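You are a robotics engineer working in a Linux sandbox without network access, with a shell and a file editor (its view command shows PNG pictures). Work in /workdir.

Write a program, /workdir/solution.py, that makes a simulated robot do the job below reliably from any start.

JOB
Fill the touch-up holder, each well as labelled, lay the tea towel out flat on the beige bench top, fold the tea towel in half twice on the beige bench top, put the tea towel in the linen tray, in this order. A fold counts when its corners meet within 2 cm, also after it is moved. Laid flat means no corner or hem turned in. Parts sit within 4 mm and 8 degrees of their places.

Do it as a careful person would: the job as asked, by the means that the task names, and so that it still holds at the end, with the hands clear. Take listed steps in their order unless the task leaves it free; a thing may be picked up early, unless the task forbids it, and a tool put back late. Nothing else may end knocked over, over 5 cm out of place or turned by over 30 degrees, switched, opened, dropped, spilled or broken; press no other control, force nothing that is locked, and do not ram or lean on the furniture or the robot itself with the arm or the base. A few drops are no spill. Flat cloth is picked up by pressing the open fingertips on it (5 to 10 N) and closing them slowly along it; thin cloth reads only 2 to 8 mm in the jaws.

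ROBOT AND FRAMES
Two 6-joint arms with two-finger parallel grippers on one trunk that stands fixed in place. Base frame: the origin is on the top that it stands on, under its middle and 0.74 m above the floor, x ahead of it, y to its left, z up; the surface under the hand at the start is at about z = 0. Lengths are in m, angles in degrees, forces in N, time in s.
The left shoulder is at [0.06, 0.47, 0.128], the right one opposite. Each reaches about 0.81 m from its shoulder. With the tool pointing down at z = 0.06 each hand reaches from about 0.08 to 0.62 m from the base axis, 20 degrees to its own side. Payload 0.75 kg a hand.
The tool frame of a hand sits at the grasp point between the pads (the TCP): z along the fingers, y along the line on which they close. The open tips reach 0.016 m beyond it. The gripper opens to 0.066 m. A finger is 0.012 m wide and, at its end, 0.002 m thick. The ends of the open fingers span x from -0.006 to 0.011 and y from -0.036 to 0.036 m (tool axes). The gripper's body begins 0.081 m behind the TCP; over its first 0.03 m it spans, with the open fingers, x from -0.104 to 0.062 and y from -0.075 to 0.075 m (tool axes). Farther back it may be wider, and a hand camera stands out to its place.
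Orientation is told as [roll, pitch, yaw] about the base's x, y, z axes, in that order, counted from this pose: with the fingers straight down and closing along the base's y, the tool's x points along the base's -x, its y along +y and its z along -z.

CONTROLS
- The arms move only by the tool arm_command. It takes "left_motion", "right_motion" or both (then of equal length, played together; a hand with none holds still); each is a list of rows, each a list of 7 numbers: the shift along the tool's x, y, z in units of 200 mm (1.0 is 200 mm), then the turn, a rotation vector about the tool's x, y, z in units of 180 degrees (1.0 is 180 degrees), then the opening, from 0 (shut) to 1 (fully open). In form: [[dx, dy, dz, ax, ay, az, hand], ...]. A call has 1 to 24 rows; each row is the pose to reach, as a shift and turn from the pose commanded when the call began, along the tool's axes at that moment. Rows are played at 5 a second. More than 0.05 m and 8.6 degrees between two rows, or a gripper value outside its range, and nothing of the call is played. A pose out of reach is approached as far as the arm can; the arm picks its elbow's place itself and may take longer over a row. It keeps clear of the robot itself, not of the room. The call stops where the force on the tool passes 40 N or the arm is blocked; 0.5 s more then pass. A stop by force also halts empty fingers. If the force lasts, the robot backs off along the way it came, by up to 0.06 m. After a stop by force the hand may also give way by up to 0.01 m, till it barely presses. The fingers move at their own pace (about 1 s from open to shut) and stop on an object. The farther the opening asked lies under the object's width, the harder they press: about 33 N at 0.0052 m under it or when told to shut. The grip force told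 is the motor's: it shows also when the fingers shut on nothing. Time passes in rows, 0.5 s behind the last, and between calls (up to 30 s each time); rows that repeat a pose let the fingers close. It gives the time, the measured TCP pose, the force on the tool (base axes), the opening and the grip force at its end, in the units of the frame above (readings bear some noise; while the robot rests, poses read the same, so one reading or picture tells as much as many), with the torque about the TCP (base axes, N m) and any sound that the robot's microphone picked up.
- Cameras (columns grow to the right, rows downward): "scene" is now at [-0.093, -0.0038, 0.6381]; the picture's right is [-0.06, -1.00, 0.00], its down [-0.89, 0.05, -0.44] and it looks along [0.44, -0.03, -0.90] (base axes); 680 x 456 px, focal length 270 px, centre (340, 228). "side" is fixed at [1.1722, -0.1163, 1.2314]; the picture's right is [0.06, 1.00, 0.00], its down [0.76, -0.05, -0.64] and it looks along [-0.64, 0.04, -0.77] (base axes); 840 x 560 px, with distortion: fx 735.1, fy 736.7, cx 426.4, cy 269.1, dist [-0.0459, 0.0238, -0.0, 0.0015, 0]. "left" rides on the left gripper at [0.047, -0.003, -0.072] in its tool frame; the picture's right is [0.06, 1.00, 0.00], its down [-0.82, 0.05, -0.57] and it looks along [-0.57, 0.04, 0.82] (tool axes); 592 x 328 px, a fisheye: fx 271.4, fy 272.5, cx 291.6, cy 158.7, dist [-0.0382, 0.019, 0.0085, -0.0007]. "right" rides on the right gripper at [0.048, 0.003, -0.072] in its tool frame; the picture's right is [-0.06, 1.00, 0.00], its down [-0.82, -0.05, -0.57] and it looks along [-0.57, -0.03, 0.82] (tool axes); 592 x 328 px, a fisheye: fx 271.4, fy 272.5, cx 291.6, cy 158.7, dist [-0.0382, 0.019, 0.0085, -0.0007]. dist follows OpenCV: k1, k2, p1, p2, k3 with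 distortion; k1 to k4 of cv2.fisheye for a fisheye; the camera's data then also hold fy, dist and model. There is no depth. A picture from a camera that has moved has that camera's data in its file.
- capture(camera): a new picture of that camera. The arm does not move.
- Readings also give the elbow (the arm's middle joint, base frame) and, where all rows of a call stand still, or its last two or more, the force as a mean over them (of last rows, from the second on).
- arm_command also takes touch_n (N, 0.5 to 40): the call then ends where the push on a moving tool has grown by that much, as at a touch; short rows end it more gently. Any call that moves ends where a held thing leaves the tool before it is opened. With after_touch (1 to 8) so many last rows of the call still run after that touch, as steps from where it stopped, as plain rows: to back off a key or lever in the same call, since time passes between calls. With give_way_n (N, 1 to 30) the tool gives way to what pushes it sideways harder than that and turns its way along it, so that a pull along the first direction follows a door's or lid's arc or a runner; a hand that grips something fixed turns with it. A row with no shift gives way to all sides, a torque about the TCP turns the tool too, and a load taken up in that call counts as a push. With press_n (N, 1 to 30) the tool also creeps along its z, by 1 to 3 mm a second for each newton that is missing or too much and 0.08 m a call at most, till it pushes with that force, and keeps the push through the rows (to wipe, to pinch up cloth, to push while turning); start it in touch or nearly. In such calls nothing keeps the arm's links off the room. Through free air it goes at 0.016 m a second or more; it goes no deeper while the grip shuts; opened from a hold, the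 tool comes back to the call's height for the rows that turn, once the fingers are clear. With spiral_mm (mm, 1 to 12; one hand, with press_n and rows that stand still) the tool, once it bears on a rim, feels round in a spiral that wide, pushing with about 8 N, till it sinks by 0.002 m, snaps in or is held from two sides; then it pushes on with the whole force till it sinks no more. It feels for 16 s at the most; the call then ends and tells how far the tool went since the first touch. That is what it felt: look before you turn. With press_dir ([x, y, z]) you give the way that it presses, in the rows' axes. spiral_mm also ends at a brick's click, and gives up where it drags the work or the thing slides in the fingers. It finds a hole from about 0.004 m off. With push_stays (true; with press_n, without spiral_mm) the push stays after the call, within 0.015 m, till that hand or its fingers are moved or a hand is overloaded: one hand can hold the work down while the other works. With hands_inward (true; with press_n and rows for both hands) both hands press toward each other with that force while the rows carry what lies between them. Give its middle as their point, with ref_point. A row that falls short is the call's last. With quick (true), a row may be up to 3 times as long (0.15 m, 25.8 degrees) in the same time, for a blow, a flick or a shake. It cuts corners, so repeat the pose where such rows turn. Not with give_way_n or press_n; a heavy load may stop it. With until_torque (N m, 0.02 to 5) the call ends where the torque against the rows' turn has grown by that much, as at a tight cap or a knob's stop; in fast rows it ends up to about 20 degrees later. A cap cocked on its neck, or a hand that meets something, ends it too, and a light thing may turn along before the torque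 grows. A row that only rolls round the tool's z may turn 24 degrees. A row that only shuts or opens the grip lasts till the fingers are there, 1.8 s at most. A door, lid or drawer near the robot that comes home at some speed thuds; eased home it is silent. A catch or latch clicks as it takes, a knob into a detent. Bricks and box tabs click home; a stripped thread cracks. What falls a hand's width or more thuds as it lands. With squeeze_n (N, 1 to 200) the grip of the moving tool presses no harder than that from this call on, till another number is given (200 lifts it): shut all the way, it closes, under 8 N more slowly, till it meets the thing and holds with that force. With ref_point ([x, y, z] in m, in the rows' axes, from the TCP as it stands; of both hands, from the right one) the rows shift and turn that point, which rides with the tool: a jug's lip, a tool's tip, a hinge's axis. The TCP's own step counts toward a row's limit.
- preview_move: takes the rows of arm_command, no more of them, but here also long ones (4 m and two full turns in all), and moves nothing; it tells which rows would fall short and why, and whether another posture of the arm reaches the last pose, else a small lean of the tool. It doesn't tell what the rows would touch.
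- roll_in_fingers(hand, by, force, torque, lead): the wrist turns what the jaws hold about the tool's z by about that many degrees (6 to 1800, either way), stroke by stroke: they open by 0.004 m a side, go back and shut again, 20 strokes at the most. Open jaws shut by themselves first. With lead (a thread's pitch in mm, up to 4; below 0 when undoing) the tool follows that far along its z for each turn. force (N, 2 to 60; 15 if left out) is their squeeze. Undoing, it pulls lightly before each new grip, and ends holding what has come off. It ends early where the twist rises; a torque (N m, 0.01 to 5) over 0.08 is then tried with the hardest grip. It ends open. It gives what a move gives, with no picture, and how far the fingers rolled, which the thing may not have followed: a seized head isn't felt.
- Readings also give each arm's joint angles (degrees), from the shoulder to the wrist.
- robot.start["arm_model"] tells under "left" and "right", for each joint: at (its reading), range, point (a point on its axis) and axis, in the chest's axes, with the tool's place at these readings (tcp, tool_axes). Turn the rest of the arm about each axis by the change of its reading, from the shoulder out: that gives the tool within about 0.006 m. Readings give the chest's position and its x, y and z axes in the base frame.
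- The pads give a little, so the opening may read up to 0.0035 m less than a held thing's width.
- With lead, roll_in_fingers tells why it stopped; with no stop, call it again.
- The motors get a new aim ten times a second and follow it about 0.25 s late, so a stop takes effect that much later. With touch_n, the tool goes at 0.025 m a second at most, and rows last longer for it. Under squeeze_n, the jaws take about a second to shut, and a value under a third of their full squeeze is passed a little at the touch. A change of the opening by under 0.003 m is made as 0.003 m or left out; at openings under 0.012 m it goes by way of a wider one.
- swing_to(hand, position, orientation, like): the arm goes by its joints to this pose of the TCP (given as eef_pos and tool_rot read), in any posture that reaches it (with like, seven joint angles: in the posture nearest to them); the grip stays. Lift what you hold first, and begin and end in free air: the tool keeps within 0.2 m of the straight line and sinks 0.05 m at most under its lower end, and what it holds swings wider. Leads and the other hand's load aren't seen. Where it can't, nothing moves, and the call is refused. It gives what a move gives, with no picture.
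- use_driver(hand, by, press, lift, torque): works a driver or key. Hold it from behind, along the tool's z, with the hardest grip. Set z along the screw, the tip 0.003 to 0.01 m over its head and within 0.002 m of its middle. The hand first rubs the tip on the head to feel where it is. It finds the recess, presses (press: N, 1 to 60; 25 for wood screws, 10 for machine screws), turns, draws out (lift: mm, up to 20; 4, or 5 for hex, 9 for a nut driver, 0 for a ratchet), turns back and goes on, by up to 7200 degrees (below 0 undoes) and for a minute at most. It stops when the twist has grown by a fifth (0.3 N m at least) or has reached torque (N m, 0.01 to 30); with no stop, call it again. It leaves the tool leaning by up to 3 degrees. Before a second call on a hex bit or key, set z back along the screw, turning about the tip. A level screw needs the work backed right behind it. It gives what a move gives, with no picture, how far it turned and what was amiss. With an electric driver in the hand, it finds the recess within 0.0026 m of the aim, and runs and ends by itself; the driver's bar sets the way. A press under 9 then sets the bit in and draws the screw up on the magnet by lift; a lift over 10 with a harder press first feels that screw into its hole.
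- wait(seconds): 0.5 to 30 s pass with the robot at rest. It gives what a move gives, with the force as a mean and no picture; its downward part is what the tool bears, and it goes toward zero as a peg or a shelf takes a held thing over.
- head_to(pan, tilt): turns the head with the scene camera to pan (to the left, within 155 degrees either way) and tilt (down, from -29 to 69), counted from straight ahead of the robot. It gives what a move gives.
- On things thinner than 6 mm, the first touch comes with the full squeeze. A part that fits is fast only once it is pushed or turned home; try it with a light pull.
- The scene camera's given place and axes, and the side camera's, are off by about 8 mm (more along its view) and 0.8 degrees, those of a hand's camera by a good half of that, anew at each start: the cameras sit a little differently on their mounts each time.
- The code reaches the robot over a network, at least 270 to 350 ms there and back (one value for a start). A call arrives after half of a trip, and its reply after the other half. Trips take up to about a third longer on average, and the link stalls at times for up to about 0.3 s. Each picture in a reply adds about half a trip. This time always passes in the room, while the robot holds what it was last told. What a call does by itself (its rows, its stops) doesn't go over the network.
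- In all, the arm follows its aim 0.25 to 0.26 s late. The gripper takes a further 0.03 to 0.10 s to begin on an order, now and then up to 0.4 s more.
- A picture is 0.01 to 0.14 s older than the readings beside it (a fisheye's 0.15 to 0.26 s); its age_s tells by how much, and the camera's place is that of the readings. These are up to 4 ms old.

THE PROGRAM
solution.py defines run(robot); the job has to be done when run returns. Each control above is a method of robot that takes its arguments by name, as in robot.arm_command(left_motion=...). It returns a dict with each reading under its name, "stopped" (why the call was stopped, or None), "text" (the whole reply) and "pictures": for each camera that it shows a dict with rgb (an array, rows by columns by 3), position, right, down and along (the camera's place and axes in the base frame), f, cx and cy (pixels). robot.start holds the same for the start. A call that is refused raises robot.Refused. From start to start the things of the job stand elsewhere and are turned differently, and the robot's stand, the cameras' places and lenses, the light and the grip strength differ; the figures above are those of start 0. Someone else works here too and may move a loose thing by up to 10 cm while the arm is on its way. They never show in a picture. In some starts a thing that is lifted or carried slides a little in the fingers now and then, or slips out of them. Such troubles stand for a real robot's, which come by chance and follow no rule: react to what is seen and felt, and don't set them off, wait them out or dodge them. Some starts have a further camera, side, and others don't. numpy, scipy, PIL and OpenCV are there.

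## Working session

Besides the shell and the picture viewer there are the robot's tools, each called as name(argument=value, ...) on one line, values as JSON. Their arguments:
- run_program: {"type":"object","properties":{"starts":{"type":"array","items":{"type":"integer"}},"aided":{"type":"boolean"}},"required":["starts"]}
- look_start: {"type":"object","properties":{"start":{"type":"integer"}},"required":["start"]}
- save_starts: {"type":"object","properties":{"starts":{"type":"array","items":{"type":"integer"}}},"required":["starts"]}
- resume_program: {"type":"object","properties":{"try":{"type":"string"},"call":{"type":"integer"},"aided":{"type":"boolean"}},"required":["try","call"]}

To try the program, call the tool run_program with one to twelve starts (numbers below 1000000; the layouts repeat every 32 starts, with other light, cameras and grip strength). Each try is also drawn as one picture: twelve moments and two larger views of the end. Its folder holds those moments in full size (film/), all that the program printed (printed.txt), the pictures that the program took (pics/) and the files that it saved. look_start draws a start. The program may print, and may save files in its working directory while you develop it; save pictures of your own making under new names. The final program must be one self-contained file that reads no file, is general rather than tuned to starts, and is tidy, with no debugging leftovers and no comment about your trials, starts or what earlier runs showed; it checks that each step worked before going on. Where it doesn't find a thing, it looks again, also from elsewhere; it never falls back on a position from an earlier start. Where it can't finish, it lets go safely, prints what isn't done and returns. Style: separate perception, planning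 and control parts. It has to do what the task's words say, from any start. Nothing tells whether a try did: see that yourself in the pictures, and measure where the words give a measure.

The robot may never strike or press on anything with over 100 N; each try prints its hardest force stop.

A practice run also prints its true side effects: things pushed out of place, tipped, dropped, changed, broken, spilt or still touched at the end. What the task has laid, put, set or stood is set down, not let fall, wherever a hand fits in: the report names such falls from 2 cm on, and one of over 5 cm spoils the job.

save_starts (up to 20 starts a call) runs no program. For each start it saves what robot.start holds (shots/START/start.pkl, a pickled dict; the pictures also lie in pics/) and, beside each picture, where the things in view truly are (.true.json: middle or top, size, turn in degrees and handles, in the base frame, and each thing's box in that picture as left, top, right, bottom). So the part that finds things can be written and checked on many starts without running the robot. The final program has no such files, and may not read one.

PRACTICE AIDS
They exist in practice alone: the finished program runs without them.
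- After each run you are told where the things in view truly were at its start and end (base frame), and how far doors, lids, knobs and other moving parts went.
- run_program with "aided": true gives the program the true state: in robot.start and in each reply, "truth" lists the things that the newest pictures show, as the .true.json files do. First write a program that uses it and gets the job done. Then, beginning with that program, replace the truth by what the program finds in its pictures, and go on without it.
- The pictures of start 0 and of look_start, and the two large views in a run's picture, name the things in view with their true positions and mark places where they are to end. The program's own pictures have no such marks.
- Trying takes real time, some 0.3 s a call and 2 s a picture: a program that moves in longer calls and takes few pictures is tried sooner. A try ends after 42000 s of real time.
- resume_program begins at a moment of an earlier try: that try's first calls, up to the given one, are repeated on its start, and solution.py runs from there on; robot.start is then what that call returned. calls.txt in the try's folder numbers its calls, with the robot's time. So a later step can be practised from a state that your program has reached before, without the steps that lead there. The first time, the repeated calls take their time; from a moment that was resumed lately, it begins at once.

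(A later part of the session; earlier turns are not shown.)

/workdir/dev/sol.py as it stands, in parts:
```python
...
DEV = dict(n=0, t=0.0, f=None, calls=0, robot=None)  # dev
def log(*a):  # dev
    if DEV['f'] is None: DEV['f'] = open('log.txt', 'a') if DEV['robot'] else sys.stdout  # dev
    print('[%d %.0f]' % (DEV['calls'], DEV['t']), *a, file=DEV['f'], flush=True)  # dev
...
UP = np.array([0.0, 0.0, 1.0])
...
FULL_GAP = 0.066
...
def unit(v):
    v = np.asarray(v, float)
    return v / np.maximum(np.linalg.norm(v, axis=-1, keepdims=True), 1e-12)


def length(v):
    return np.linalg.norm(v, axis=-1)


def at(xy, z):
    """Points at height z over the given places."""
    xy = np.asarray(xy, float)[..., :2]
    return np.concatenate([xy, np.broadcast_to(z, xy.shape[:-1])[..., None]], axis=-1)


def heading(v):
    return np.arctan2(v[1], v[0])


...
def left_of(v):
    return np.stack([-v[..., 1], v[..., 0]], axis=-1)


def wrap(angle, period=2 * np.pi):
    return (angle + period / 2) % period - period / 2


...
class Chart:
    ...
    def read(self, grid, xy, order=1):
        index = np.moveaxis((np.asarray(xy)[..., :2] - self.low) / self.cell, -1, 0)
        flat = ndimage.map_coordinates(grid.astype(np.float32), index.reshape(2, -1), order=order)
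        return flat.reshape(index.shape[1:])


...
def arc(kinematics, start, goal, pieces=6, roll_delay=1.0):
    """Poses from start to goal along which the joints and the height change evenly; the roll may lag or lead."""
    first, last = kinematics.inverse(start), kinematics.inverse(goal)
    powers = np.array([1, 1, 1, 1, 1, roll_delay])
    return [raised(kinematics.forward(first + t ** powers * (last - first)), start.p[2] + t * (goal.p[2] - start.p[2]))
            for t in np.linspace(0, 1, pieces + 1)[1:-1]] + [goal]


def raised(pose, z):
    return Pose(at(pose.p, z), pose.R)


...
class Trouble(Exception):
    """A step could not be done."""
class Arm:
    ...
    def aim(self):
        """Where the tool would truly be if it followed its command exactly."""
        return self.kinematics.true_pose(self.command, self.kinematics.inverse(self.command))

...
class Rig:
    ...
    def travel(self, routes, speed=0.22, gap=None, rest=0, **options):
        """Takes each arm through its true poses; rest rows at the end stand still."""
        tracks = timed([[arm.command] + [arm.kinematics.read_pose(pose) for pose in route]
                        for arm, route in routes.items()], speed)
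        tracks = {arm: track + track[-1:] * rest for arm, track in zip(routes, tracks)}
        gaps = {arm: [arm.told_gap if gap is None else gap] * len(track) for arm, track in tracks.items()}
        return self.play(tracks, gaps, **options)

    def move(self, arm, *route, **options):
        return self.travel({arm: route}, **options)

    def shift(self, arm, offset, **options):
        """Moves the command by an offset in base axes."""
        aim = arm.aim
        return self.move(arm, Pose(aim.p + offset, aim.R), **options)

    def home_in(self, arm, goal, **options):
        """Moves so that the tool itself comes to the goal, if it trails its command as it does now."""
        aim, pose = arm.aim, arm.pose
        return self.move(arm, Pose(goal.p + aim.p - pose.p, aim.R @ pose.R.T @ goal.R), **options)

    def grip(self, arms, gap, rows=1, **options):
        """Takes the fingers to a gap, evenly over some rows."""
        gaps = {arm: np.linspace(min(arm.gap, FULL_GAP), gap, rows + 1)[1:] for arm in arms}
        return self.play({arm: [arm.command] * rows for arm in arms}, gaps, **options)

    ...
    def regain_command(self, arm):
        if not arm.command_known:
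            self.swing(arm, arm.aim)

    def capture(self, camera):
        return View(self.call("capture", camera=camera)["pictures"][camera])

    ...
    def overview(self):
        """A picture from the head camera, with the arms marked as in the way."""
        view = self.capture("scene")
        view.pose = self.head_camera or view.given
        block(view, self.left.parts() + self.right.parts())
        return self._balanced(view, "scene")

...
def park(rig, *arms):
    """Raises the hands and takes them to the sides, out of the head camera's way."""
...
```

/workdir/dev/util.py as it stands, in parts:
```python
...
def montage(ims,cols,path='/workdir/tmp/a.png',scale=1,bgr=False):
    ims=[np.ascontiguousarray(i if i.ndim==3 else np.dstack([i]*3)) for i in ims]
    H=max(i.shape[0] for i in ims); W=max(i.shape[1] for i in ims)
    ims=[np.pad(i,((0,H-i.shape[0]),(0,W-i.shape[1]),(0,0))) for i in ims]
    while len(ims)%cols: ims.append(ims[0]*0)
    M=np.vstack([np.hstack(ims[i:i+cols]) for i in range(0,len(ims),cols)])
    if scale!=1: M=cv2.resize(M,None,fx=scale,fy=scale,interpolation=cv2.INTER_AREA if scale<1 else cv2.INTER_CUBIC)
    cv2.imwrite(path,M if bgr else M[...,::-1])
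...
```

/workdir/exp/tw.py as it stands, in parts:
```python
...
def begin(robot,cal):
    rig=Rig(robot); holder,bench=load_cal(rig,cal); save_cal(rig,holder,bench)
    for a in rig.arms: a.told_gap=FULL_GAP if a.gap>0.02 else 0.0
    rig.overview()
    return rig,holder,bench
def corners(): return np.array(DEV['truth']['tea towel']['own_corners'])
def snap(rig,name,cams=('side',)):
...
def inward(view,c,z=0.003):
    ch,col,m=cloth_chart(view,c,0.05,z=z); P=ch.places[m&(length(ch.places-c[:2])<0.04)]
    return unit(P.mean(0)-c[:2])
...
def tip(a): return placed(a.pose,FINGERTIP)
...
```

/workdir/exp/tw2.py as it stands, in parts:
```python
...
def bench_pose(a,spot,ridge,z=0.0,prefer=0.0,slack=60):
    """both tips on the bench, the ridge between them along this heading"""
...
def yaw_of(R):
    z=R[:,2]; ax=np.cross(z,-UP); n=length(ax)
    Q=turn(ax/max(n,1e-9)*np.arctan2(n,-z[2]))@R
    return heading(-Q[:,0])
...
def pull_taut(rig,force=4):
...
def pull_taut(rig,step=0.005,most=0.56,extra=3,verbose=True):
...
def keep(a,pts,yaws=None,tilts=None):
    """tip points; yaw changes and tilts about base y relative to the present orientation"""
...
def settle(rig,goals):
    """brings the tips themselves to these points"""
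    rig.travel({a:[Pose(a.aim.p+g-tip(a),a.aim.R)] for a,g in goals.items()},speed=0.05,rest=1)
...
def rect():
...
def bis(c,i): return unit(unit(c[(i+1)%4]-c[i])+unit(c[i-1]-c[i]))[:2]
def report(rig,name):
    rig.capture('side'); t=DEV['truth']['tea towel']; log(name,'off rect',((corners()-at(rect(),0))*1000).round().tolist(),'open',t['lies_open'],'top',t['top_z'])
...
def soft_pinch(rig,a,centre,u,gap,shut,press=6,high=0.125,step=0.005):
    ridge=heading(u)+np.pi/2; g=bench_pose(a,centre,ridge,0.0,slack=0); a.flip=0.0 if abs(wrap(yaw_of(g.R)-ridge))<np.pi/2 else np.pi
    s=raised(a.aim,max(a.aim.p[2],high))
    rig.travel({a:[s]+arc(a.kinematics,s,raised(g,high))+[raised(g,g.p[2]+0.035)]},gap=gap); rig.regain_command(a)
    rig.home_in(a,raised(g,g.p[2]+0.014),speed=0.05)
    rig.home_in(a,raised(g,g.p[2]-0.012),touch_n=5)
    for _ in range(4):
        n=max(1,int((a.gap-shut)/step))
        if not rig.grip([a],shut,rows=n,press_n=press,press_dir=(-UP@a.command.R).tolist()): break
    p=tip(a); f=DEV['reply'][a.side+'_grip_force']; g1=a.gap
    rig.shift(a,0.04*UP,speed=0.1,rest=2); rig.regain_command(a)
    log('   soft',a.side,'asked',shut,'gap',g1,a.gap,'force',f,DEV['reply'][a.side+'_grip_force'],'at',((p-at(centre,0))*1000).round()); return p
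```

```bash
cd /workdir && cat exp/resume.py exp/e11.py exp/e13.py exp/e16.py exp/e17.py build.py dev/sn.py dev/sm.py dev/mv.py dev/util.py; ls runs dev shots | head -120
```

```text
def save_cal(rig,holder,bench):
    key=tuple(np.round(DEV['truth']['cleaner bottle']['centre'][:2],2)) if 'truth' in DEV else None
    pickle.dump(dict(arms=[(a.kinematics.joint_errors,tuple(a.mount)) for a in rig.arms],head=tuple(rig.head_camera),holder=tuple(holder),bench=bench),open('cal.pkl','wb'))
def load_cal(rig,path):
    d=pickle.load(open(path,'rb'))
    for a,(j,m) in zip(rig.arms,d['arms']): a.kinematics.joint_errors=j; a.mount=Pose(*m)
    rig.head_camera=Pose(*d['head']); return Pose(*d['holder']),d['bench']
exec(open('/workdir/exp/tw2.py').read())
def run(robot):
    rig,holder,bench=begin(robot,'/workdir/runs/016_start0/cal.pkl'); L,R=rig.arms
    y=-0.05; H=np.pi/2
    t,d=head_tip(rig,np.array([0.43,-0.06]),unit([-1,-0.3]),'h0')
    pinch2(rig,R,t+0.022*d,heading(d),gap=0.035)
    go(rig,{R:([[0.30,y-0.05,0.3],[0.30,y-0.03,0.57]],[None,H])}); snap(rig,'hang')
    shake(rig,[R],[0.0,0.0,-0.024],n=3); rig.call('wait',seconds=1); snap(rig,'shaken')
    low=corners()[:,2].min(); z=0.57-low
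    go(rig,{R:([[0.30,y+0.12,z+0.02],[0.30,y+0.0,z-0.08],[0.30,y-0.2,z-0.27]],H)},speed=0.12); snap(rig,'dragged')
    take(rig,L,3)
    go(rig,{L:([[0.32,y+0.15,0.15]],None)})
    go(rig,{L:([[0.36,y+0.18,0.34]],-H),R:([[0.36,y-0.18,0.34]],H)},rest=2)
    half=pull_taut(rig); snap(rig,'taut')
    shake(rig,[L,R],[0.0,0,0.02],n=3); rig.call('wait',seconds=1); snap(rig,'shaken')
    lay(rig,y,half-0.01,(-H,H),x0=0.46,x1=0.2,z0=0.27,z1=0.04); snap(rig,'laid')
    c=corners(); i=c[:,0].argmax(); a=L if c[i,1]>y else R; b=rig.other(a)
    release(rig,[a]); take(rig,a,i)
    snap(rig,'third')
    go(rig,{a:([tip(a)+0.15*UP],None),b:([tip(b)+0.15*UP],None)})
    go(rig,{L:([[0.36,y+0.12,0.36]],-H/2),R:([[0.36,y-0.12,0.36]],H/2)},rest=2); snap(rig,'pair')
    half=pull_taut(rig); snap(rig,'taut')
    shake(rig,[L,R],[0.0,0,0.02],n=3); rig.call('wait',seconds=1); snap(rig,'shaken')
    lay(rig,y,half-0.005,(-H/2,H/2),x0=0.46,x1=0.16,z0=0.31,z1=0.015); snap(rig,'laid')
    release(rig,[L,R]); park(rig,L,R); snap(rig,'end')
exec(open('/workdir/exp/tw2.py').read())
def run(robot):
    rig,holder,bench=begin(robot,'/workdir/runs/016_start0/cal.pkl'); L,R=rig.arms
    pl=pinchB(rig,L,2,high=0.13); rig.move(L,*keep(L,[pl+[0.0,0.0,0.015],pl+[0.02,0.06,0.015]]),speed=0.08); pl=tip(L)
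    pr=pinchB(rig,R,1); half=length((pl-pr)[:2])/2; y=-0.03; log('half',half)
    P=lambda s,xz:[[x,y+s*half,z] for x,z in xz]; both=((L,1),(R,-1))
    rig.travel({a:keep(a,P(s,[(0.36,0.08),(0.30,0.16),(0.2,0.28),(0.13,0.33)])) for a,s in both},speed=0.15,rest=2); snap(rig,'hang')
    shake(rig,[L,R],[0.02,0,0.0],n=3); rig.call('wait',seconds=1); snap(rig,'shaken')
    rig.travel({a:keep(a,P(s,[(0.13,0.285),(0.22,0.2),(0.32,0.10),(0.40,0.025),(0.415,0.02)])) for a,s in both},speed=0.1,rest=1); snap(rig,'laid')
    settle(rig,{a:at(tip(a),0.004) for a in rig.arms}); release(rig,[L,R]); park(rig,L,R); c=snap(rig,'flat'); dump('flat',view_state(rig.overview()))
    pl=pinchB(rig,L,3,high=0.13); pr=pinchB(rig,R,0,high=0.13); snap(rig,'near')
    goals={}; routes={}
    for a,s,p,i,j in ((L,1,pl,3,2),(R,-1,pr,0,1)):
        fwd=unit(c[j]-c[i]); goals[a]=p+fwd*(length(c[j]-c[i])-2*(p-c[i])@fwd); span=length(goals[a]-p)
        T=np.linspace(0.1,1,10)
        routes[a]=keep(a,[p+fwd*span*(1-np.cos(np.pi*t))/2+UP*(0.02+0.8*span/2*np.sin(np.pi*t)) for t in T],yaws=-s*T*np.pi/2)
    rig.travel({a:r[:5] for a,r in routes.items()},speed=0.1); snap(rig,'mid')
    rig.travel({a:r[5:] for a,r in routes.items()},speed=0.1,rest=1); settle(rig,{a:at(g,0.01) for a,g in goals.items()}); snap(rig,'over'); state(L,R)
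    rig.grip([L,R],0.03,rows=4); snap(rig,'opened')
    rig.travel({a:[Pose(a.aim.p+[0.0,0,0.08],a.aim.R)] for a in rig.arms},speed=0.1); park(rig,L,R); snap(rig,'fold1'); dump('fold1',view_state(rig.overview()))
exec(open('/workdir/exp/tw2.py').read())
def run(robot):
    rig,holder,bench=begin(robot,'/workdir/runs/016_start0/cal.pkl'); L,R=rig.arms
    rig.capture('side'); c=rect()
    d=bis(c,0); p=slow_pinch(rig,R,c[0]+0.02*d,d,0.046,'B0'); slow_release(rig,R,p,0.025,'B0')
    d=bis(c,3); p=slow_pinch(rig,L,c[3]+0.045*d,d,0.066,'D3'); slow_release(rig,L,p,0.025,'D3')
    u=unit(c[3]-c[2]); p=slow_pinch(rig,L,c[2]+0.045*u+0.012*unit(c[1]-c[2]),u,0.066,'C2'); slow_release(rig,L,p,0.025,'C2')
    d=bis(c,1); p=slow_pinch(rig,R,c[1]+0.085*d,d,0.066,'I1'); 
    g=looking_at(tip(R)-at(d,0)*0.03,pointing_down(np.radians(-80),np.radians(50)),0.2); rig.move(L,raised(L.aim,0.17),*arc(L.kinematics,raised(L.aim,0.17),g),rest=1); show('obs',rig.capture('left').rgb[20:260,172:412])
    slow_release(rig,R,p,0.025,'I1')
exec(open('/workdir/exp/tw2.py').read())
def run(robot):
    rig,holder,bench=begin(robot,'/workdir/runs/016_start0/cal.pkl'); L,R=rig.arms
    rig.capture('side'); c=rect()
    spots={a:((c[i]+c[j])/2+0.022*unit(c[k]-c[i]),unit(c[j]-c[i])) for a,i,j,k in ((L,3,2,0),(R,0,1,3))}
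    for shut in (0.0035,0.0025,0.0015):
        P={a:soft_pinch(rig,a,*spots[a],0.06,shut,high=0.07 if shut<0.003 else 0.125) for a in rig.arms}; snap(rig,'held%.0f'%(shut*1e4))
        rig.travel({a:[raised(a.aim,0.045)] for a in rig.arms},speed=0.1)
        rig.grip([L,R],0.06,rows=6); rig.travel({a:[raised(a.aim,0.08)] for a in rig.arms},speed=0.1); report(rig,'released')
    c=rect(); spots={a:((c[i]+c[j])/2+0.022*unit(c[k]-c[i]),unit(c[j]-c[i])) for a,i,j,k in ((L,3,2,0),(R,0,1,3))}
    P={a:soft_pinch(rig,a,*spots[a],0.06,0.001,high=0.07) for a in rig.arms}
    rig.travel({a:keep(a,[P[a]+0.09*UP,P[a]+0.18*UP]) for a in P},speed=0.1,rest=4); snap(rig,'hang1')
    rig.travel({a:keep(a,[P[a]+[x,0,z] for x,z in ((0.06,0.16),(0.04,0.125),(-0.02,0.075),(-0.08,0.025),(-0.095,0.012))]) for a in P},speed=0.08,rest=1); snap(rig,'down1')
    rig.grip([L,R],0.03,rows=4); rig.travel({a:[raised(a.aim,0.16)] for a in rig.arms},speed=0.1); park(rig,L,R); snap(rig,'fold1')
    c=corners()[:,:2]; along=unit(c[3]+c[2]-c[0]-c[1]); centre=c.mean(0)+0.068*left_of(along); a=R
    p=soft_pinch(rig,a,centre,along,FULL_GAP,0.003,press=8); u=-at(along,0)
    rig.move(a,*keep(a,[p+0.1*UP,p+0.25*UP]),speed=0.1,rest=4); snap(rig,'hang2')
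    rig.move(a,*keep(a,[p+x*u+z*UP for x,z in ((-0.08,0.23),(-0.06,0.195),(0.03,0.11),(0.12,0.03),(0.14,0.015))]),speed=0.08,rest=1); snap(rig,'down2')
    rig.grip([a],0.035,rows=4); rig.move(a,raised(a.aim,0.16),speed=0.1); park(rig,a); snap(rig,'fold2')
import sys,glob,re
mode=sys.argv[1] if len(sys.argv)>1 else 'dev'
txt=''.join(open(f).read() for f in sorted(glob.glob('/workdir/src/*.py')))
if mode=='release':
    txt=''.join(l for l in txt.splitlines(True) if not l.rstrip().endswith('# dev'))
    open('/workdir/solution.py','w').write(txt)
else:
    open('/workdir/dev/sol.py','w').write(txt)
    if mode!='lib':
        if len(sys.argv)>2: txt+='\n\n'+open(sys.argv[2]).read()
        open('/workdir/solution.py','w').write(txt)
compile(txt,'solution.py','exec')
print('built',mode,len(txt.splitlines()),'lines')
import cv2,glob,numpy as np,sys
sys.path.insert(0,'/workdir/dev')
from util import montage
# usage: sn.py run cols scale [name filters]
ims=[]
for f in sorted(glob.glob(f'/workdir/runs/{sys.argv[1]}/v*.jpg')):
    if len(sys.argv)>4 and not any(k in f.split('/')[-1] for k in sys.argv[4:]): continue
    im=cv2.imread(f); a=im[:440,100:470]; b=im[:,550:]
    if b.shape[1]>100: a=np.hstack([a,b[:440,b.shape[1]//2-175:b.shape[1]//2+175]])
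    im=np.ascontiguousarray(a); cv2.putText(im,f.split('/')[-1][:-4],(3,16),0,0.6,(0,255,255),1); ims.append(im)
montage(ims,int(sys.argv[2]),bgr=True,scale=float(sys.argv[3]))
import sys,glob,cv2,numpy as np
sys.path.insert(0,'/workdir/dev')
from util import montage
ims=[]
for f in sorted(glob.glob(f'/workdir/runs/{sys.argv[1]}/v*.jpg')):
    if len(sys.argv)>4 and not any(k in f.split('/')[-1] for k in sys.argv[4:]): continue
    im=cv2.imread(f)
    if im.shape[0]>300: im=im[110:350,130:440]
    im=np.ascontiguousarray(im); cv2.putText(im,f.split('/')[-1][:-4],(3,16),0,0.5,(0,255,255),1); ims.append(im)
montage(ims,int(sys.argv[2]),bgr=True,scale=float(sys.argv[3]))
import sys,glob,cv2,numpy as np
sys.path.insert(0,'/workdir/dev')
from util import montage
# usage: mv.py cols scale glob...
cols=int(sys.argv[1]); sc=float(sys.argv[2]); fs=[f for g in sys.argv[3:] for f in sorted(glob.glob(g))]
ims=[]
for f in fs:
    im=cv2.imread(f); im=cv2.resize(im,None,fx=sc,fy=sc,interpolation=cv2.INTER_AREA if sc<1 else cv2.INTER_CUBIC)
    cv2.putText(im,f.split('/')[-1][:-4],(3,14),0,0.5,(0,255,255),1); ims.append(im)
montage(ims,cols,bgr=True); print(len(ims))
import sys; sys.path.insert(0,'/workdir/dev')
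from sol import *
import json,glob
NAMES=['cleaner bottle', 'swab tube', 'cavity paint pot', 'primer pot', 'thinner bottle', 'polish jar', 'grease pot', 'brush tube', 'sanding paste pot']
def start(s):
    st=pickle.load(open(f'/workdir/shots/{s}/start.pkl','rb')); th={}
    for f in glob.glob(f'/workdir/shots/{s}/pics/*.true.json'):
        for t in json.load(open(f))['things']: th[t['name']]=t
    return st,th
def rpy(v): return Rotation.from_euler('xyz',v,degrees=True).as_matrix()@FINGERS_DOWN
def montage(ims,cols,path='/workdir/tmp/a.png',scale=1,bgr=False):
    ims=[np.ascontiguousarray(i if i.ndim==3 else np.dstack([i]*3)) for i in ims]
    H=max(i.shape[0] for i in ims); W=max(i.shape[1] for i in ims)
    ims=[np.pad(i,((0,H-i.shape[0]),(0,W-i.shape[1]),(0,0))) for i in ims]
    while len(ims)%cols: ims.append(ims[0]*0)
    M=np.vstack([np.hstack(ims[i:i+cols]) for i in range(0,len(ims),cols)])
    if scale!=1: M=cv2.resize(M,None,fx=scale,fy=scale,interpolation=cv2.INTER_AREA if scale<1 else cv2.INTER_CUBIC)
    cv2.imwrite(path,M if bgr else M[...,::-1])
def mkview(d):
    v=View.__new__(View)
    for k,x in d.items(): setattr(v,k,Pose(*x) if isinstance(x,tuple) else x)
    b=bench_colour_in(v); balance(v,BENCH_COLOUR if b is None else b); return v
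KN={k.name:k for k in KINDS}
dev:
__pycache__
base.py
cam.py
mv.py
sm.py
sn.py
sol.py
t10.py
t11.py
t12.py
t13.py
t14.py
t15.py
t16.py
t17.py
t18.py
t19.py
t7.py
t8.py
t9.py
util.py

runs:
003_start0
004_start1
004_start3
004_start6
005_start14
006_start0
007_start0
008_start0
009_start0
009_start20
009_start7
010_start0
011_start20
011_start7
012_start12
013_start12
014_start0
014_start12
015_start0
015_start1
015_start2
015_start3
015_start4
015_start5
016_start0
016_start3
017_start3
018_start0
019_start0
020_start0
021_start0
022_start0
023_start0
024_start0
025_start0
026_start0
027_start0
028_start0
029_start0
030_start0

shots:
0
1
10
11
12
13
14
15
16
17
18
19
2
20
21
22
23
24
25
26
27
28
29
3
30
31
4
5
6
7
8
9
```

View /workdir/start0/pics/000_side.png

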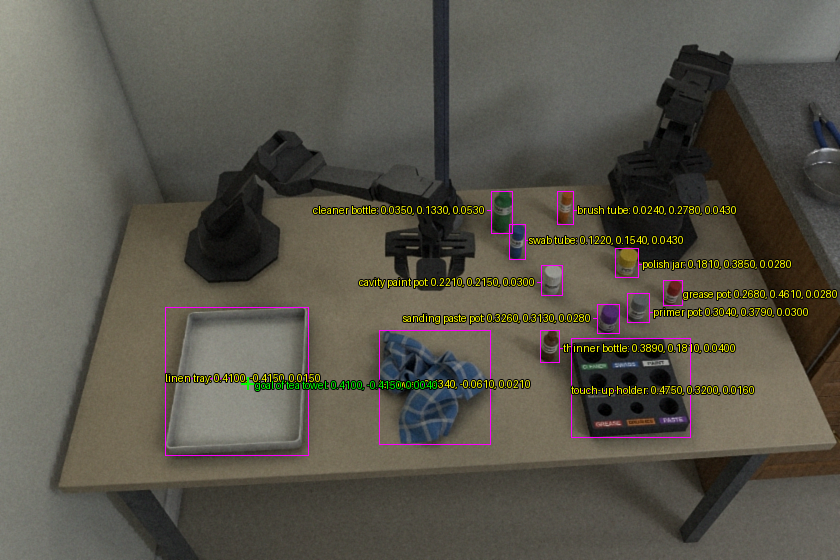

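```bash
cd /workdir && ls runs/026_start0 runs/026_start0/pics | head -60; cat runs/026_start0/log.txt | cut -c1-260; cat shots/0/pics/000_side.true.json | python3 -c "
import json,sys
d=json.load(sys.stdin)
for t in d['things']:
    if 'towel' in t['name'] or 'tray' in t['name'] or 'bench' in t['name']: print(t)
print([k for k in d])"
```

```text
runs/026_start0:
cal.pkl
calls.txt
d0033_flat.pkl
film
film.png
log.txt
pics
printed.txt
solution.py
v0022_hang.jpg
v0025_shaken.jpg
v0027_laid.jpg
v0032_flat.jpg
v0057_near.jpg

runs/026_start0/pics:
371_side.json
371_side.png
372_scene.json
372_scene.png
373_side.json
373_side.png
381_side.json
381_side.png
383_side.json
383_side.png
391_side.json
391_side.png
394_side.json
394_side.png
397_side.json
397_side.png
399_side.json
399_side.png
404_side.json
404_side.png
405_scene.json
405_scene.png
406_side.json
406_side.png
413_side.json
413_side.png
414_side.json
414_side.png
421_side.json
421_side.png
429_side.json
429_side.png
430_side.json
430_side.png
[2 0]    pinch plan left [0.3436 0.1303] dev/lean/flip [0. 0. 0.]
[6 600]    stopped: stopped in row 1 (left hand): the force on the tool changed by as much as was asked; the commanded pose now lies on the row's line, as far along as the tool got
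[10 606]    pinched left down at [ 1. -2. -1.] slid 18.0 gap 0.0019 0.0019 corner 2 u,ridge,z [-1. 10. 19.]
[12 608]    pinch plan right [ 0.4064 -0.2172] dev/lean/flip [  0.   0. 180.]
[16 616]    stopped: stopped in row 1 (right hand): the force on the tool changed by as much as was asked; the commanded pose now lies on the row's line, as far along as the tool got
[20 621]    pinched right down at [-1.  0.  3.] slid 18.0 gap 0.0025 0.0024 corner 1 u,ridge,z [-2.  2. -2.]
[20 621] half 0.18899238656768452
[22 626] hang [[0.11, -0.244, 0.063], [0.133, -0.216, 0.319], [0.147, 0.153, 0.333], [0.101, 0.182, 0.07]] open 0.22 top 0.333 sides [0.259 0.37  0.269 0.426] diag [0.482 0.471]
[25 630] shaken [[0.096, -0.244, 0.07], [0.131, -0.217, 0.325], [0.144, 0.152, 0.337], [0.092, 0.179, 0.074]] open 0.22 top 0.339 sides [0.259 0.369 0.269 0.423] diag [0.48 0.47]
[27 636] laid [[0.13, -0.241, 0.001], [0.409, -0.223, 0.011], [0.418, 0.157, 0.026], [0.138, 0.194, 0.002]] open 0.97 top 0.026 sides [0.28  0.38  0.283 0.435] diag [0.492 0.497]
[32 645] flat [[0.132, -0.241, 0.001], [0.412, -0.227, 0.001], [0.43, 0.176, 0.001], [0.139, 0.194, 0.002]] open 0.98 top 0.014 sides [0.28  0.403 0.292 0.435] diag [0.513 0.502]
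[34 645]    pinch plan left [0.1512 0.1808] dev/lean/flip [  0.   0. 180.]
[37 655]    stopped: stopped in row 1 (left hand): the force on the tool changed by as much as was asked; the commanded pose now lies on the row's line, as far along as the tool got
[41 660]    pinched left down at [-1. -1. -1.] slid 21.0 gap 0.0025 0.0025 corner 3 u,ridge,z [-0.  1.  6.]
[42 660]    pinch plan right [ 0.1433 -0.2248] dev/lean/flip [0. 0. 0.]
[45 669]    stopped: stopped in row 1 (right hand): the force on the tool changed by as much as was asked; the commanded pose now lies on the row's line, as far along as the tool got
[49 675]    pinched right down at [-1.  1.  2.] slid 19.0 gap 0.0 0.0 corner 0 u,ridge,z [-35.   8. -23.]
[49 675]    pinch plan right [ 0.1412 -0.2171] dev/lean/flip [0. 0. 0.]
[52 680]    stopped: stopped in row 1 (right hand): the force on the tool changed by as much as was asked; the commanded pose now lies on the row's line, as far along as the tool got
[56 686]    pinched right down at [0. 1. 1.] slid 24.0 gap 0.0021 0.0021 corner 0 u,ridge,z [ 2. -0. 29.]
[57 686] near [[0.16, -0.202, 0.055], [0.403, -0.25, 0.001], [0.423, 0.173, 0.001], [0.164, 0.167, 0.031]] open 0.92 top 0.058 sides [0.254 0.423 0.261 0.37 ] diag [0.461 0.482]
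{'name': 'tea towel', 'centre': [0.434, -0.061, 0.021], 'corners': [[0.314, -0.132, 0.01], [0.432, -0.151, 0.018], [0.562, -0.065, 0.009], [0.45, 0.058, 0.014]], 'top_z': 0.068, 'own_corners': [[0.446, -0.108, 0.002], [0.314, -0.132, 0.01], [0.495, 0.01, 0.03], [0.559, -0.116, 0.001]], 'lies_open': 0.22, 'box': [379, 330, 490, 444]}
{'name': 'beige bench top', 'top': [0.26, -0.02, 0.0], 'size': [1.39, 0.68], 'yaw': 90.0}
{'name': 'tray', 'top': [0.41, -0.415, 0.004], 'size': [0.234, 0.294], 'yaw': 90.0}
{'name': 'linen tray', 'centre': [0.41, -0.415, 0.015], 'size': [0.24, 0.3, 0.03], 'yaw': 90.0, 'tilt': 0, 'foot_top_z': [0.0, 0.03], 'box': [165, 307, 308, 455]}
['time_s', 'things']
```

```bash
cd /workdir && cat > exp/tw3.py <<'EOF'
exec(open('/workdir/exp/tw2.py').read())
def grab(rig,a,centre,u,gap,press=6,high=0.125,step=0.005,squeeze=None,lift=0.04,z=0.0,tries=3,deeper=None):
    """pinch with retries; returns where the tips were when shut"""
    for k in range(tries):
        ridge=heading(u)+np.pi/2; g=bench_pose(a,centre,ridge,z,slack=0); a.flip=0.0 if abs(wrap(yaw_of(g.R)-ridge))<np.pi/2 else np.pi
        s=raised(a.aim,max(a.aim.p[2],high))
        if k==0: rig.travel({a:[s]+arc(a.kinematics,s,raised(g,high))+[raised(g,g.p[2]+0.035)]},gap=gap)
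        else: rig.move(a,raised(g,g.p[2]+0.035),gap=gap,rest=4)
        rig.regain_command(a)
        rig.home_in(a,raised(g,g.p[2]+0.014),speed=0.05)
        rig.home_in(a,raised(g,g.p[2]-0.012),touch_n=5); z0=tip(a)[2]
        for _ in range(5):
            n=max(1,int(a.gap/step)); kw={} if squeeze is None else dict(squeeze_n=squeeze)
            if not rig.grip([a],0.0,rows=n,press_n=press,press_dir=(-UP@a.command.R).tolist(),**kw): break
        p=tip(a); f=DEV['reply'][a.side+'_grip_force']; g1=a.gap
        rig.shift(a,lift*UP,speed=0.1,rest=2); rig.regain_command(a)
        log('   grab',a.side,'try',k,'gap',gap,'->',g1,a.gap,'force',f,DEV['reply'][a.side+'_grip_force'],'z0 %.1f'%(z0*1000),'at',((p-at(centre,0))*1000).round())
        if a.gap>0.001: return p
        gap=min(FULL_GAP,gap+0.008); press+=1.5
        if deeper is not None: centre=centre+deeper
    snap(rig,'missed'); raise Trouble('missed')
def let_go(rig,arms,gap=0.05,up=0.08):
    rig.grip(arms,gap,rows=4); rig.travel({a:[raised(a.aim,a.aim.p[2]+up)] for a in arms},speed=0.12)
def flat_error():
    return length(corners()-at(rect(),0)).max()
def cycle(rig,pair,y=-0.02,gap=0.05,out=0.010,drop=0.03,squeeze=None):
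    L,R=rig.arms; rig.capture('side'); far=corners()[pair[0],0]>0.3; P={}; D={}
    for a,i in zip(rig.arms,pair):
        rig.capture('side'); c=rect(); t=corners()[i,:2]; v=rig.overview(); d=inward(v,corners()[i]) if flat_error()>0.04 else bis(c,i)
        D[a]=d; P[a]=grab(rig,a,t+(out+gap/2)*d,d,gap,deeper=0.004*d,squeeze=squeeze,lift=0.03)
        if a is L and far: rig.move(L,*keep(L,[tip(L)+[0.0,0.02,0.0]]),speed=0.08)
    x0,s=(0.135,1) if far else (0.435,-1); both=((L,1),(R,-1)); inset=(out+gap)*0.707; hang=0.295-inset; half=0.2175-inset-0.005
    Q=lambda q,xz:[[x0+s*x,y+q*half,z] for x,z in xz]
    rig.travel({a:keep(a,Q(q,[(0.21,0.08),(0.15,0.17),(0.06,0.28),(0,0.33)])) for a,q in both},speed=0.15,rest=2)
    half=pull_taut(rig)-0.003; snap(rig,'hang')
    rig.travel({a:keep(a,Q(q,[(0,hang+0.02),(0.09,hang-0.06),(0.19,hang-0.16),(hang-0.01,0.045),(hang+0.015,drop+0.005)])) for a,q in both},speed=0.1,rest=1)
    settle(rig,{a:at(tip(a),drop) for a in rig.arms}); snap(rig,'down')
    let_go(rig,[L,R],up=0.12); report(rig,'LAID'); snap(rig,'laid')
def pairs(name):
    c=corners(); log(name,'pairs',[(i,j,(c[i]-c[j]).round(3).tolist(),round(float(length(c[i]-c[j])),3)) for i,j in ((0,1),(3,2),(0,3),(1,2))])
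def mfold1(rig,s=-1,squeeze=None,gap=0.06):
    L,R=rig.arms; rig.capture('side'); c=rect()
    spots={a:((c[i]+c[j])/2+0.025*unit(c[k]-c[i]),unit(c[j]-c[i])) for a,i,j,k in ((L,3,2,0),(R,0,1,3))}
    P={a:grab(rig,a,*spots[a],gap,squeeze=squeeze,lift=0.025) for a in rig.arms}
    rig.travel({a:keep(a,[P[a]+0.09*UP,P[a]+0.17*UP]) for a in P},speed=0.1,rest=4); snap(rig,'hang1'); pairs('hang1')
    rig.travel({a:keep(a,[P[a]+[s*x,0,z] for x,z in ((-0.06,0.15),(-0.04,0.115),(0.02,0.065),(0.06,0.025),(0.075,0.015))]) for a in P},speed=0.08,rest=1); snap(rig,'down1')
    let_go(rig,[L,R],0.035,0.14); park(rig,L,R); snap(rig,'fold1'); pairs('fold1')
def mfold2(rig,a,side,s=-1,squeeze=None):
    c=corners()[:,:2]; along=unit(c[3]+c[2]-c[0]-c[1]); centre=c.mean(0)+side*0.070*left_of(along)
    p=grab(rig,a,centre,along,FULL_GAP,press=8,squeeze=squeeze); u=s*at(along,0)
    rig.move(a,*keep(a,[p+0.1*UP,p+0.24*UP]),speed=0.1,rest=4); snap(rig,'hang2'); pairs('hang2')
    rig.move(a,*keep(a,[p+x*u+z*UP for x,z in ((-0.10,0.22),(-0.08,0.18),(0.01,0.10),(0.09,0.03),(0.11,0.018))]),speed=0.08,rest=1); snap(rig,'down2')
    let_go(rig,[a],0.035,0.14); park(rig,a); snap(rig,'fold2'); pairs('fold2')
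EOF
cat > exp/e18.py <<'EOF'
exec(open('/workdir/exp/tw3.py').read())
def run(robot):
    rig,holder,bench=begin(robot,'/workdir/runs/016_start0/cal.pkl'); L,R=rig.arms
    for k in range(3):
        cycle(rig,(2,1) if k%2==0 else (3,0),y=-0.025,squeeze=12)
        if flat_error()<0.012: break
    mfold1(rig,squeeze=12); mfold2(rig,R,1,squeeze=20)
EOF
python3 build.py dev exp/e18.py
```

```text
built dev 1670 lines
```

resume_program(try="runs/024_start0", call=324, aided=true)

```text
start 0: the program ran to its end; ended at 887 s after 145 calls; force stops 0; side effects: none; picture: runs/031_start0/film.png
truly, at the start (base frame, m): cleaner bottle middle [0.035, 0.133, 0.053], turned -175.0 degrees; swab tube middle [0.122, 0.154, 0.043], turned -133.0 degrees; cavity paint pot middle [0.221, 0.215, 0.03], turned 92.0 degrees; primer pot middle [0.304, 0.379, 0.03], turned -76.0 degrees; thinner bottle middle [0.389, 0.181, 0.04], turned 47.0 degrees; polish jar middle [0.181, 0.385, 0.028], turned 116.0 degrees; grease pot middle [0.268, 0.461, 0.028], turned -78.0 degrees; brush tube middle [0.024, 0.278, 0.043], turned 170.0 degrees; sanding paste pot middle [0.326, 0.313, 0.028], turned -26.0 degrees; tea towel middle [0.434, -0.061, 0.021], its own corners [[0.446, -0.108, 0.002], [0.314, -0.132, 0.01], [0.495, 0.01, 0.03], [0.559, -0.116, 0.001]], 22% lying open; beige bench top top [0.26, -0.02, 0.0], turned 90.0 degrees; tray top [0.41, -0.415, 0.004], turned 90.0 degrees; touch-up holder middle [0.475, 0.32, 0.016], turned 90.0 degrees; linen tray middle [0.41, -0.415, 0.015], turned 90.0 degrees
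truly, at the end (base frame, m): cleaner bottle middle [0.403, 0.261, 0.059], turned -161.0 degrees; swab tube middle [0.402, 0.322, 0.049], turned -78.0 degrees; cavity paint pot middle [0.402, 0.383, 0.036], turned 136.0 degrees; primer pot middle [0.464, 0.262, 0.036], turned -83.0 degrees; thinner bottle middle [0.463, 0.321, 0.046], turned 38.0 degrees; polish jar middle [0.465, 0.382, 0.034], turned 139.0 degrees; grease pot middle [0.525, 0.261, 0.034], turned -100.0 degrees; brush tube middle [0.526, 0.321, 0.049], turned -106.0 degrees; sanding paste pot middle [0.526, 0.382, 0.034], turned -5.0 degrees; tea towel middle [0.274, -0.026, 0.017], its own corners [[0.306, -0.056, 0.002], [0.316, 0.038, 0.001], [0.307, 0.038, 0.001], [0.251, 0.046, 0.001]], 23% lying open; beige bench top top [0.26, -0.02, 0.0], turned 90.0 degrees; tray top [0.41, -0.415, 0.004], turned 90.0 degrees; linen tray middle [0.41, -0.415, 0.015], turned 90.0 degrees; touch-up holder middle [0.469, 0.322, 0.016], turned 90.0 degrees; steel parts dish middle [0.12, 0.81, 0.191], turned 90.0 degrees
```

```bash
cd /workdir && d=$(ls -d runs/* | tail -1); echo $d; grep -v "stopped in row\|pinch plan" $d/log.txt | cut -c1-250; python3 dev/sm.py $(basename $d) 4 1.1
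```

```text
runs/031_start0
[11 615]    grab left try 0 gap 0.05 -> 0.0 0.0 force 4.0 3.7 z0 -0.4 at [ 3. -2. -1.]
[17 632]    grab left try 1 gap 0.058 -> 0.0 0.0 force 9.0 9.0 z0 7.3 at [ 4. -5. -1.]
[23 646]    grab left try 2 gap 0.066 -> 0.0024 0.0024 force 15.0 15.1 z0 3.6 at [ 4. -3. -1.]
[33 664]    grab right try 0 gap 0.05 -> 0.0027 0.0027 force 14.0 14.3 z0 3.2 at [2. 3. 3.]
[39 674]    pull [0.335 0.345 0.356 0.363 0.37 ] [16.4 16.3 15.5 17.8 20.7]
[40 674] hang [[0.109, -0.23, 0.086], [0.145, -0.209, 0.315], [0.141, 0.161, 0.32], [0.083, 0.177, 0.091]] open 0.19 top 0.345 sides [0.233 0.37  0.237 0.408] diag [0.457 0.451]
[43 682] down [[0.159, -0.235, 0.001], [0.407, -0.206, 0.02], [0.403, 0.155, 0.028], [0.159, 0.196, 0.002]] open 0.93 top 0.049 sides [0.25  0.361 0.249 0.431] diag [0.461 0.473]
[46 687] LAID off rect [[2.0, 4.0, 1.0], [-9.0, 10.0, 4.0], [-5.0, -4.0, 1.0], [2.0, -0.0, 2.0]] open 1.0 top 0.012
[47 687] laid [[0.16, -0.235, 0.001], [0.444, -0.228, 0.004], [0.447, 0.193, 0.001], [0.159, 0.196, 0.002]] open 1.0 top 0.012 sides [0.284 0.421 0.288 0.431] diag [0.515 0.511]
[56 707]    grab left try 0 gap 0.05 -> 0.0024 0.0024 force 14.3 14.5 z0 -0.4 at [-0. -3. -1.]
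[64 722]    grab right try 0 gap 0.05 -> 0.0025 0.0025 force 16.1 15.9 z0 1.7 at [-1.  3.  2.]
[69 732]    pull [0.34  0.348 0.354 0.358] [11.9 13.7 17.1 22.9]
[70 732] hang [[0.439, -0.205, 0.295], [0.45, -0.232, 0.072], [0.482, 0.187, 0.063], [0.436, 0.158, 0.291]] open 0.19 top 0.322 sides [0.225 0.42  0.234 0.363] diag [0.458 0.448]
[73 739] down [[0.167, -0.201, 0.016], [0.41, -0.24, 0.004], [0.421, 0.183, 0.001], [0.164, 0.156, 0.02]] open 0.93 top 0.043 sides [0.246 0.423 0.259 0.357] diag [0.461 0.466]
[76 744] LAID off rect [[6.0, 3.0, 1.0], [-5.0, 4.0, 4.0], [-2.0, -7.0, 1.0], [9.0, -14.0, 4.0]] open 0.99 top 0.012
[77 744] laid [[0.126, -0.236, 0.001], [0.41, -0.24, 0.004], [0.421, 0.184, 0.001], [0.137, 0.182, 0.004]] open 0.99 top 0.012 sides [0.284 0.424 0.284 0.418] diag [0.513 0.503]
[86 761]    grab left try 0 gap 0.05 -> 0.0022 0.0022 force 13.4 13.2 z0 0.0 at [ 5. -2.  0.]
[95 777]    grab right try 0 gap 0.05 -> 0.0027 0.0025 force 13.8 13.0 z0 3.4 at [ 2. -1.  3.]
[101 788]    pull [0.337 0.347 0.356 0.365 0.372] [14.2 13.6 14.6 15.6 18.8]
[102 788] hang [[0.092, -0.238, 0.084], [0.144, -0.213, 0.313], [0.143, 0.182, 0.306], [0.134, 0.177, 0.079]] open 0.18 top 0.334 sides [0.236 0.395 0.227 0.417] diag [0.478 0.455]
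[105 795] down [[0.15, -0.236, 0.001], [0.407, -0.211, 0.019], [0.403, 0.177, 0.017], [0.159, 0.186, 0.006]] open 0.92 top 0.042 sides [0.259 0.388 0.244 0.422] diag [0.485 0.468]
[108 799] LAID off rect [[1.0, 7.0, 1.0], [-17.0, 15.0, 1.0], [-7.0, -2.0, 1.0], [5.0, -6.0, 6.0]] open 0.98 top 0.015
[109 799] laid [[0.151, -0.236, 0.001], [0.428, -0.231, 0.001], [0.443, 0.187, 0.001], [0.16, 0.186, 0.006]] open 0.98 top 0.015 sides [0.277 0.418 0.283 0.422] diag [0.514 0.496]
[116 821]    grab left try 0 gap 0.06 -> 0.0029 0.0029 force 13.9 14.2 z0 -0.1 at [ 2. -4. -0.]
[122 834]    grab right try 0 gap 0.06 -> 0.0025 0.0025 force 14.0 13.7 z0 2.7 at [2. 3. 3.]
[124 838] hang1 [[0.312, -0.242, 0.052], [0.307, -0.223, 0.034], [0.336, 0.198, 0.048], [0.29, 0.182, 0.025]] open 0.18 top 0.176 sides [0.027 0.422 0.054 0.425] diag [0.441 0.405]
[124 838] hang1 pairs [(0, 1, [0.005, -0.019, 0.018], 0.027), (3, 2, [-0.046, -0.016, -0.023], 0.054), (0, 3, [0.022, -0.424, 0.027], 0.425), (1, 2, [-0.029, -0.421, -0.014], 0.422)]
[126 843] down1 [[0.332, -0.237, 0.006], [0.352, -0.219, 0.004], [0.329, 0.207, 0.001], [0.346, 0.158, 0.001]] open 0.47 top 0.029 sides [0.027 0.427 0.052 0.395] diag [0.444 0.377]
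[130 851] fold1 [[0.332, -0.237, 0.006], [0.352, -0.219, 0.004], [0.344, 0.201, 0.001], [0.355, 0.152, 0.001]] open 0.49 top 0.03 sides [0.027 0.42  0.05  0.39 ] diag [0.438 0.371]
[130 851] fold1 pairs [(0, 1, [-0.02, -0.018, 0.002], 0.027), (3, 2, [0.011, -0.049, 0.0], 0.05), (0, 3, [-0.023, -0.389, 0.005], 0.39), (1, 2, [0.008, -0.42, 0.003], 0.42)]
[136 866]    grab right try 0 gap 0.066 -> 0.012 0.0114 force 17.4 18.2 z0 2.8 at [2. 5. 3.]
[138 870] hang2 [[0.293, -0.08, 0.001], [0.314, -0.031, 0.047], [0.293, -0.027, 0.026], [0.267, 0.019, 0.001]] open 0.13 top 0.253 sides [0.07  0.03  0.058 0.102] diag [0.059 0.083]
[138 870] hang2 pairs [(0, 1, [-0.021, -0.049, -0.046], 0.07), (3, 2, [-0.026, 0.046, -0.025], 0.058), (0, 3, [0.026, -0.099, 0.0], 0.102), (1, 2, [0.021, -0.004, 0.021], 0.03)]
[141 878] down2 [[0.306, -0.056, 0.001], [0.316, 0.036, 0.001], [0.307, 0.037, 0.001], [0.251, 0.045, 0.001]] open 0.23 top 0.054 sides [0.093 0.009 0.057 0.115] diag [0.093 0.066]
[145 886] fold2 [[0.306, -0.056, 0.002], [0.316, 0.038, 0.001], [0.307, 0.038, 0.001], [0.251, 0.046, 0.001]] open 0.23 top 0.058 sides [0.095 0.009 0.057 0.116] diag [0.094 0.065]
[145 886] fold2 pairs [(0, 1, [-0.01, -0.094, 0.001], 0.095), (3, 2, [-0.056, 0.008, 0.0], 0.057), (0, 3, [0.055, -0.102, 0.001], 0.116), (1, 2, [0.009, 0.0, 0.0], 0.009)]
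```

View /workdir/tmp/a.png

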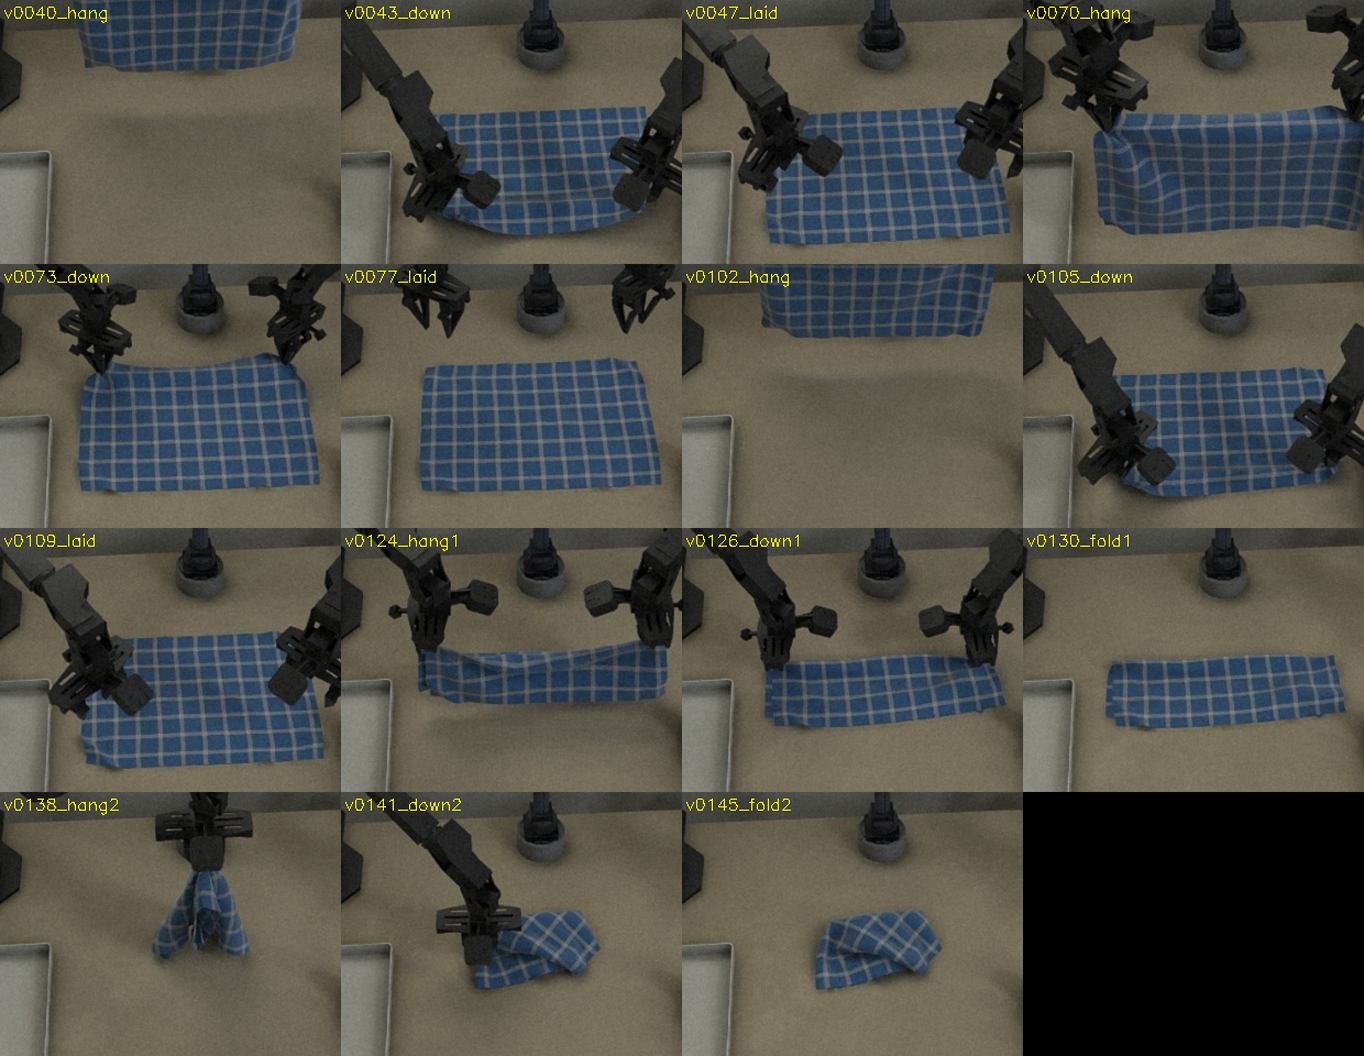

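```bash
cd /workdir && cat > dev/t20.py <<'EOF'
from util import *
ims=[]
for n in ('v0047_laid','v0077_laid','v0109_laid','v0130_fold1'):
    im=cv2.imread(f'/workdir/runs/031_start0/{n}.jpg')[185:365,185:445]
    ims.append(cv2.resize(np.clip(im*1.6,0,255).astype(np.uint8),None,fx=2.8,fy=2.8,interpolation=cv2.INTER_CUBIC))
montage(ims,2,bgr=True)
EOF
cd dev && python3 t20.py; tail -5 ../runs/031_start0/calls.txt | cut -c1-200; head -3 ../runs/031_start0/calls.txt | cut -c1-200
```

```text
465 878.2 s capture
466 881.0 s arm_command
467 883.2 s arm_command
468 886.0 s arm_command
469 886.4 s capture
1 0.9 s swing_to
2 2.0 s swing_to
3 5.1 s arm_command
```

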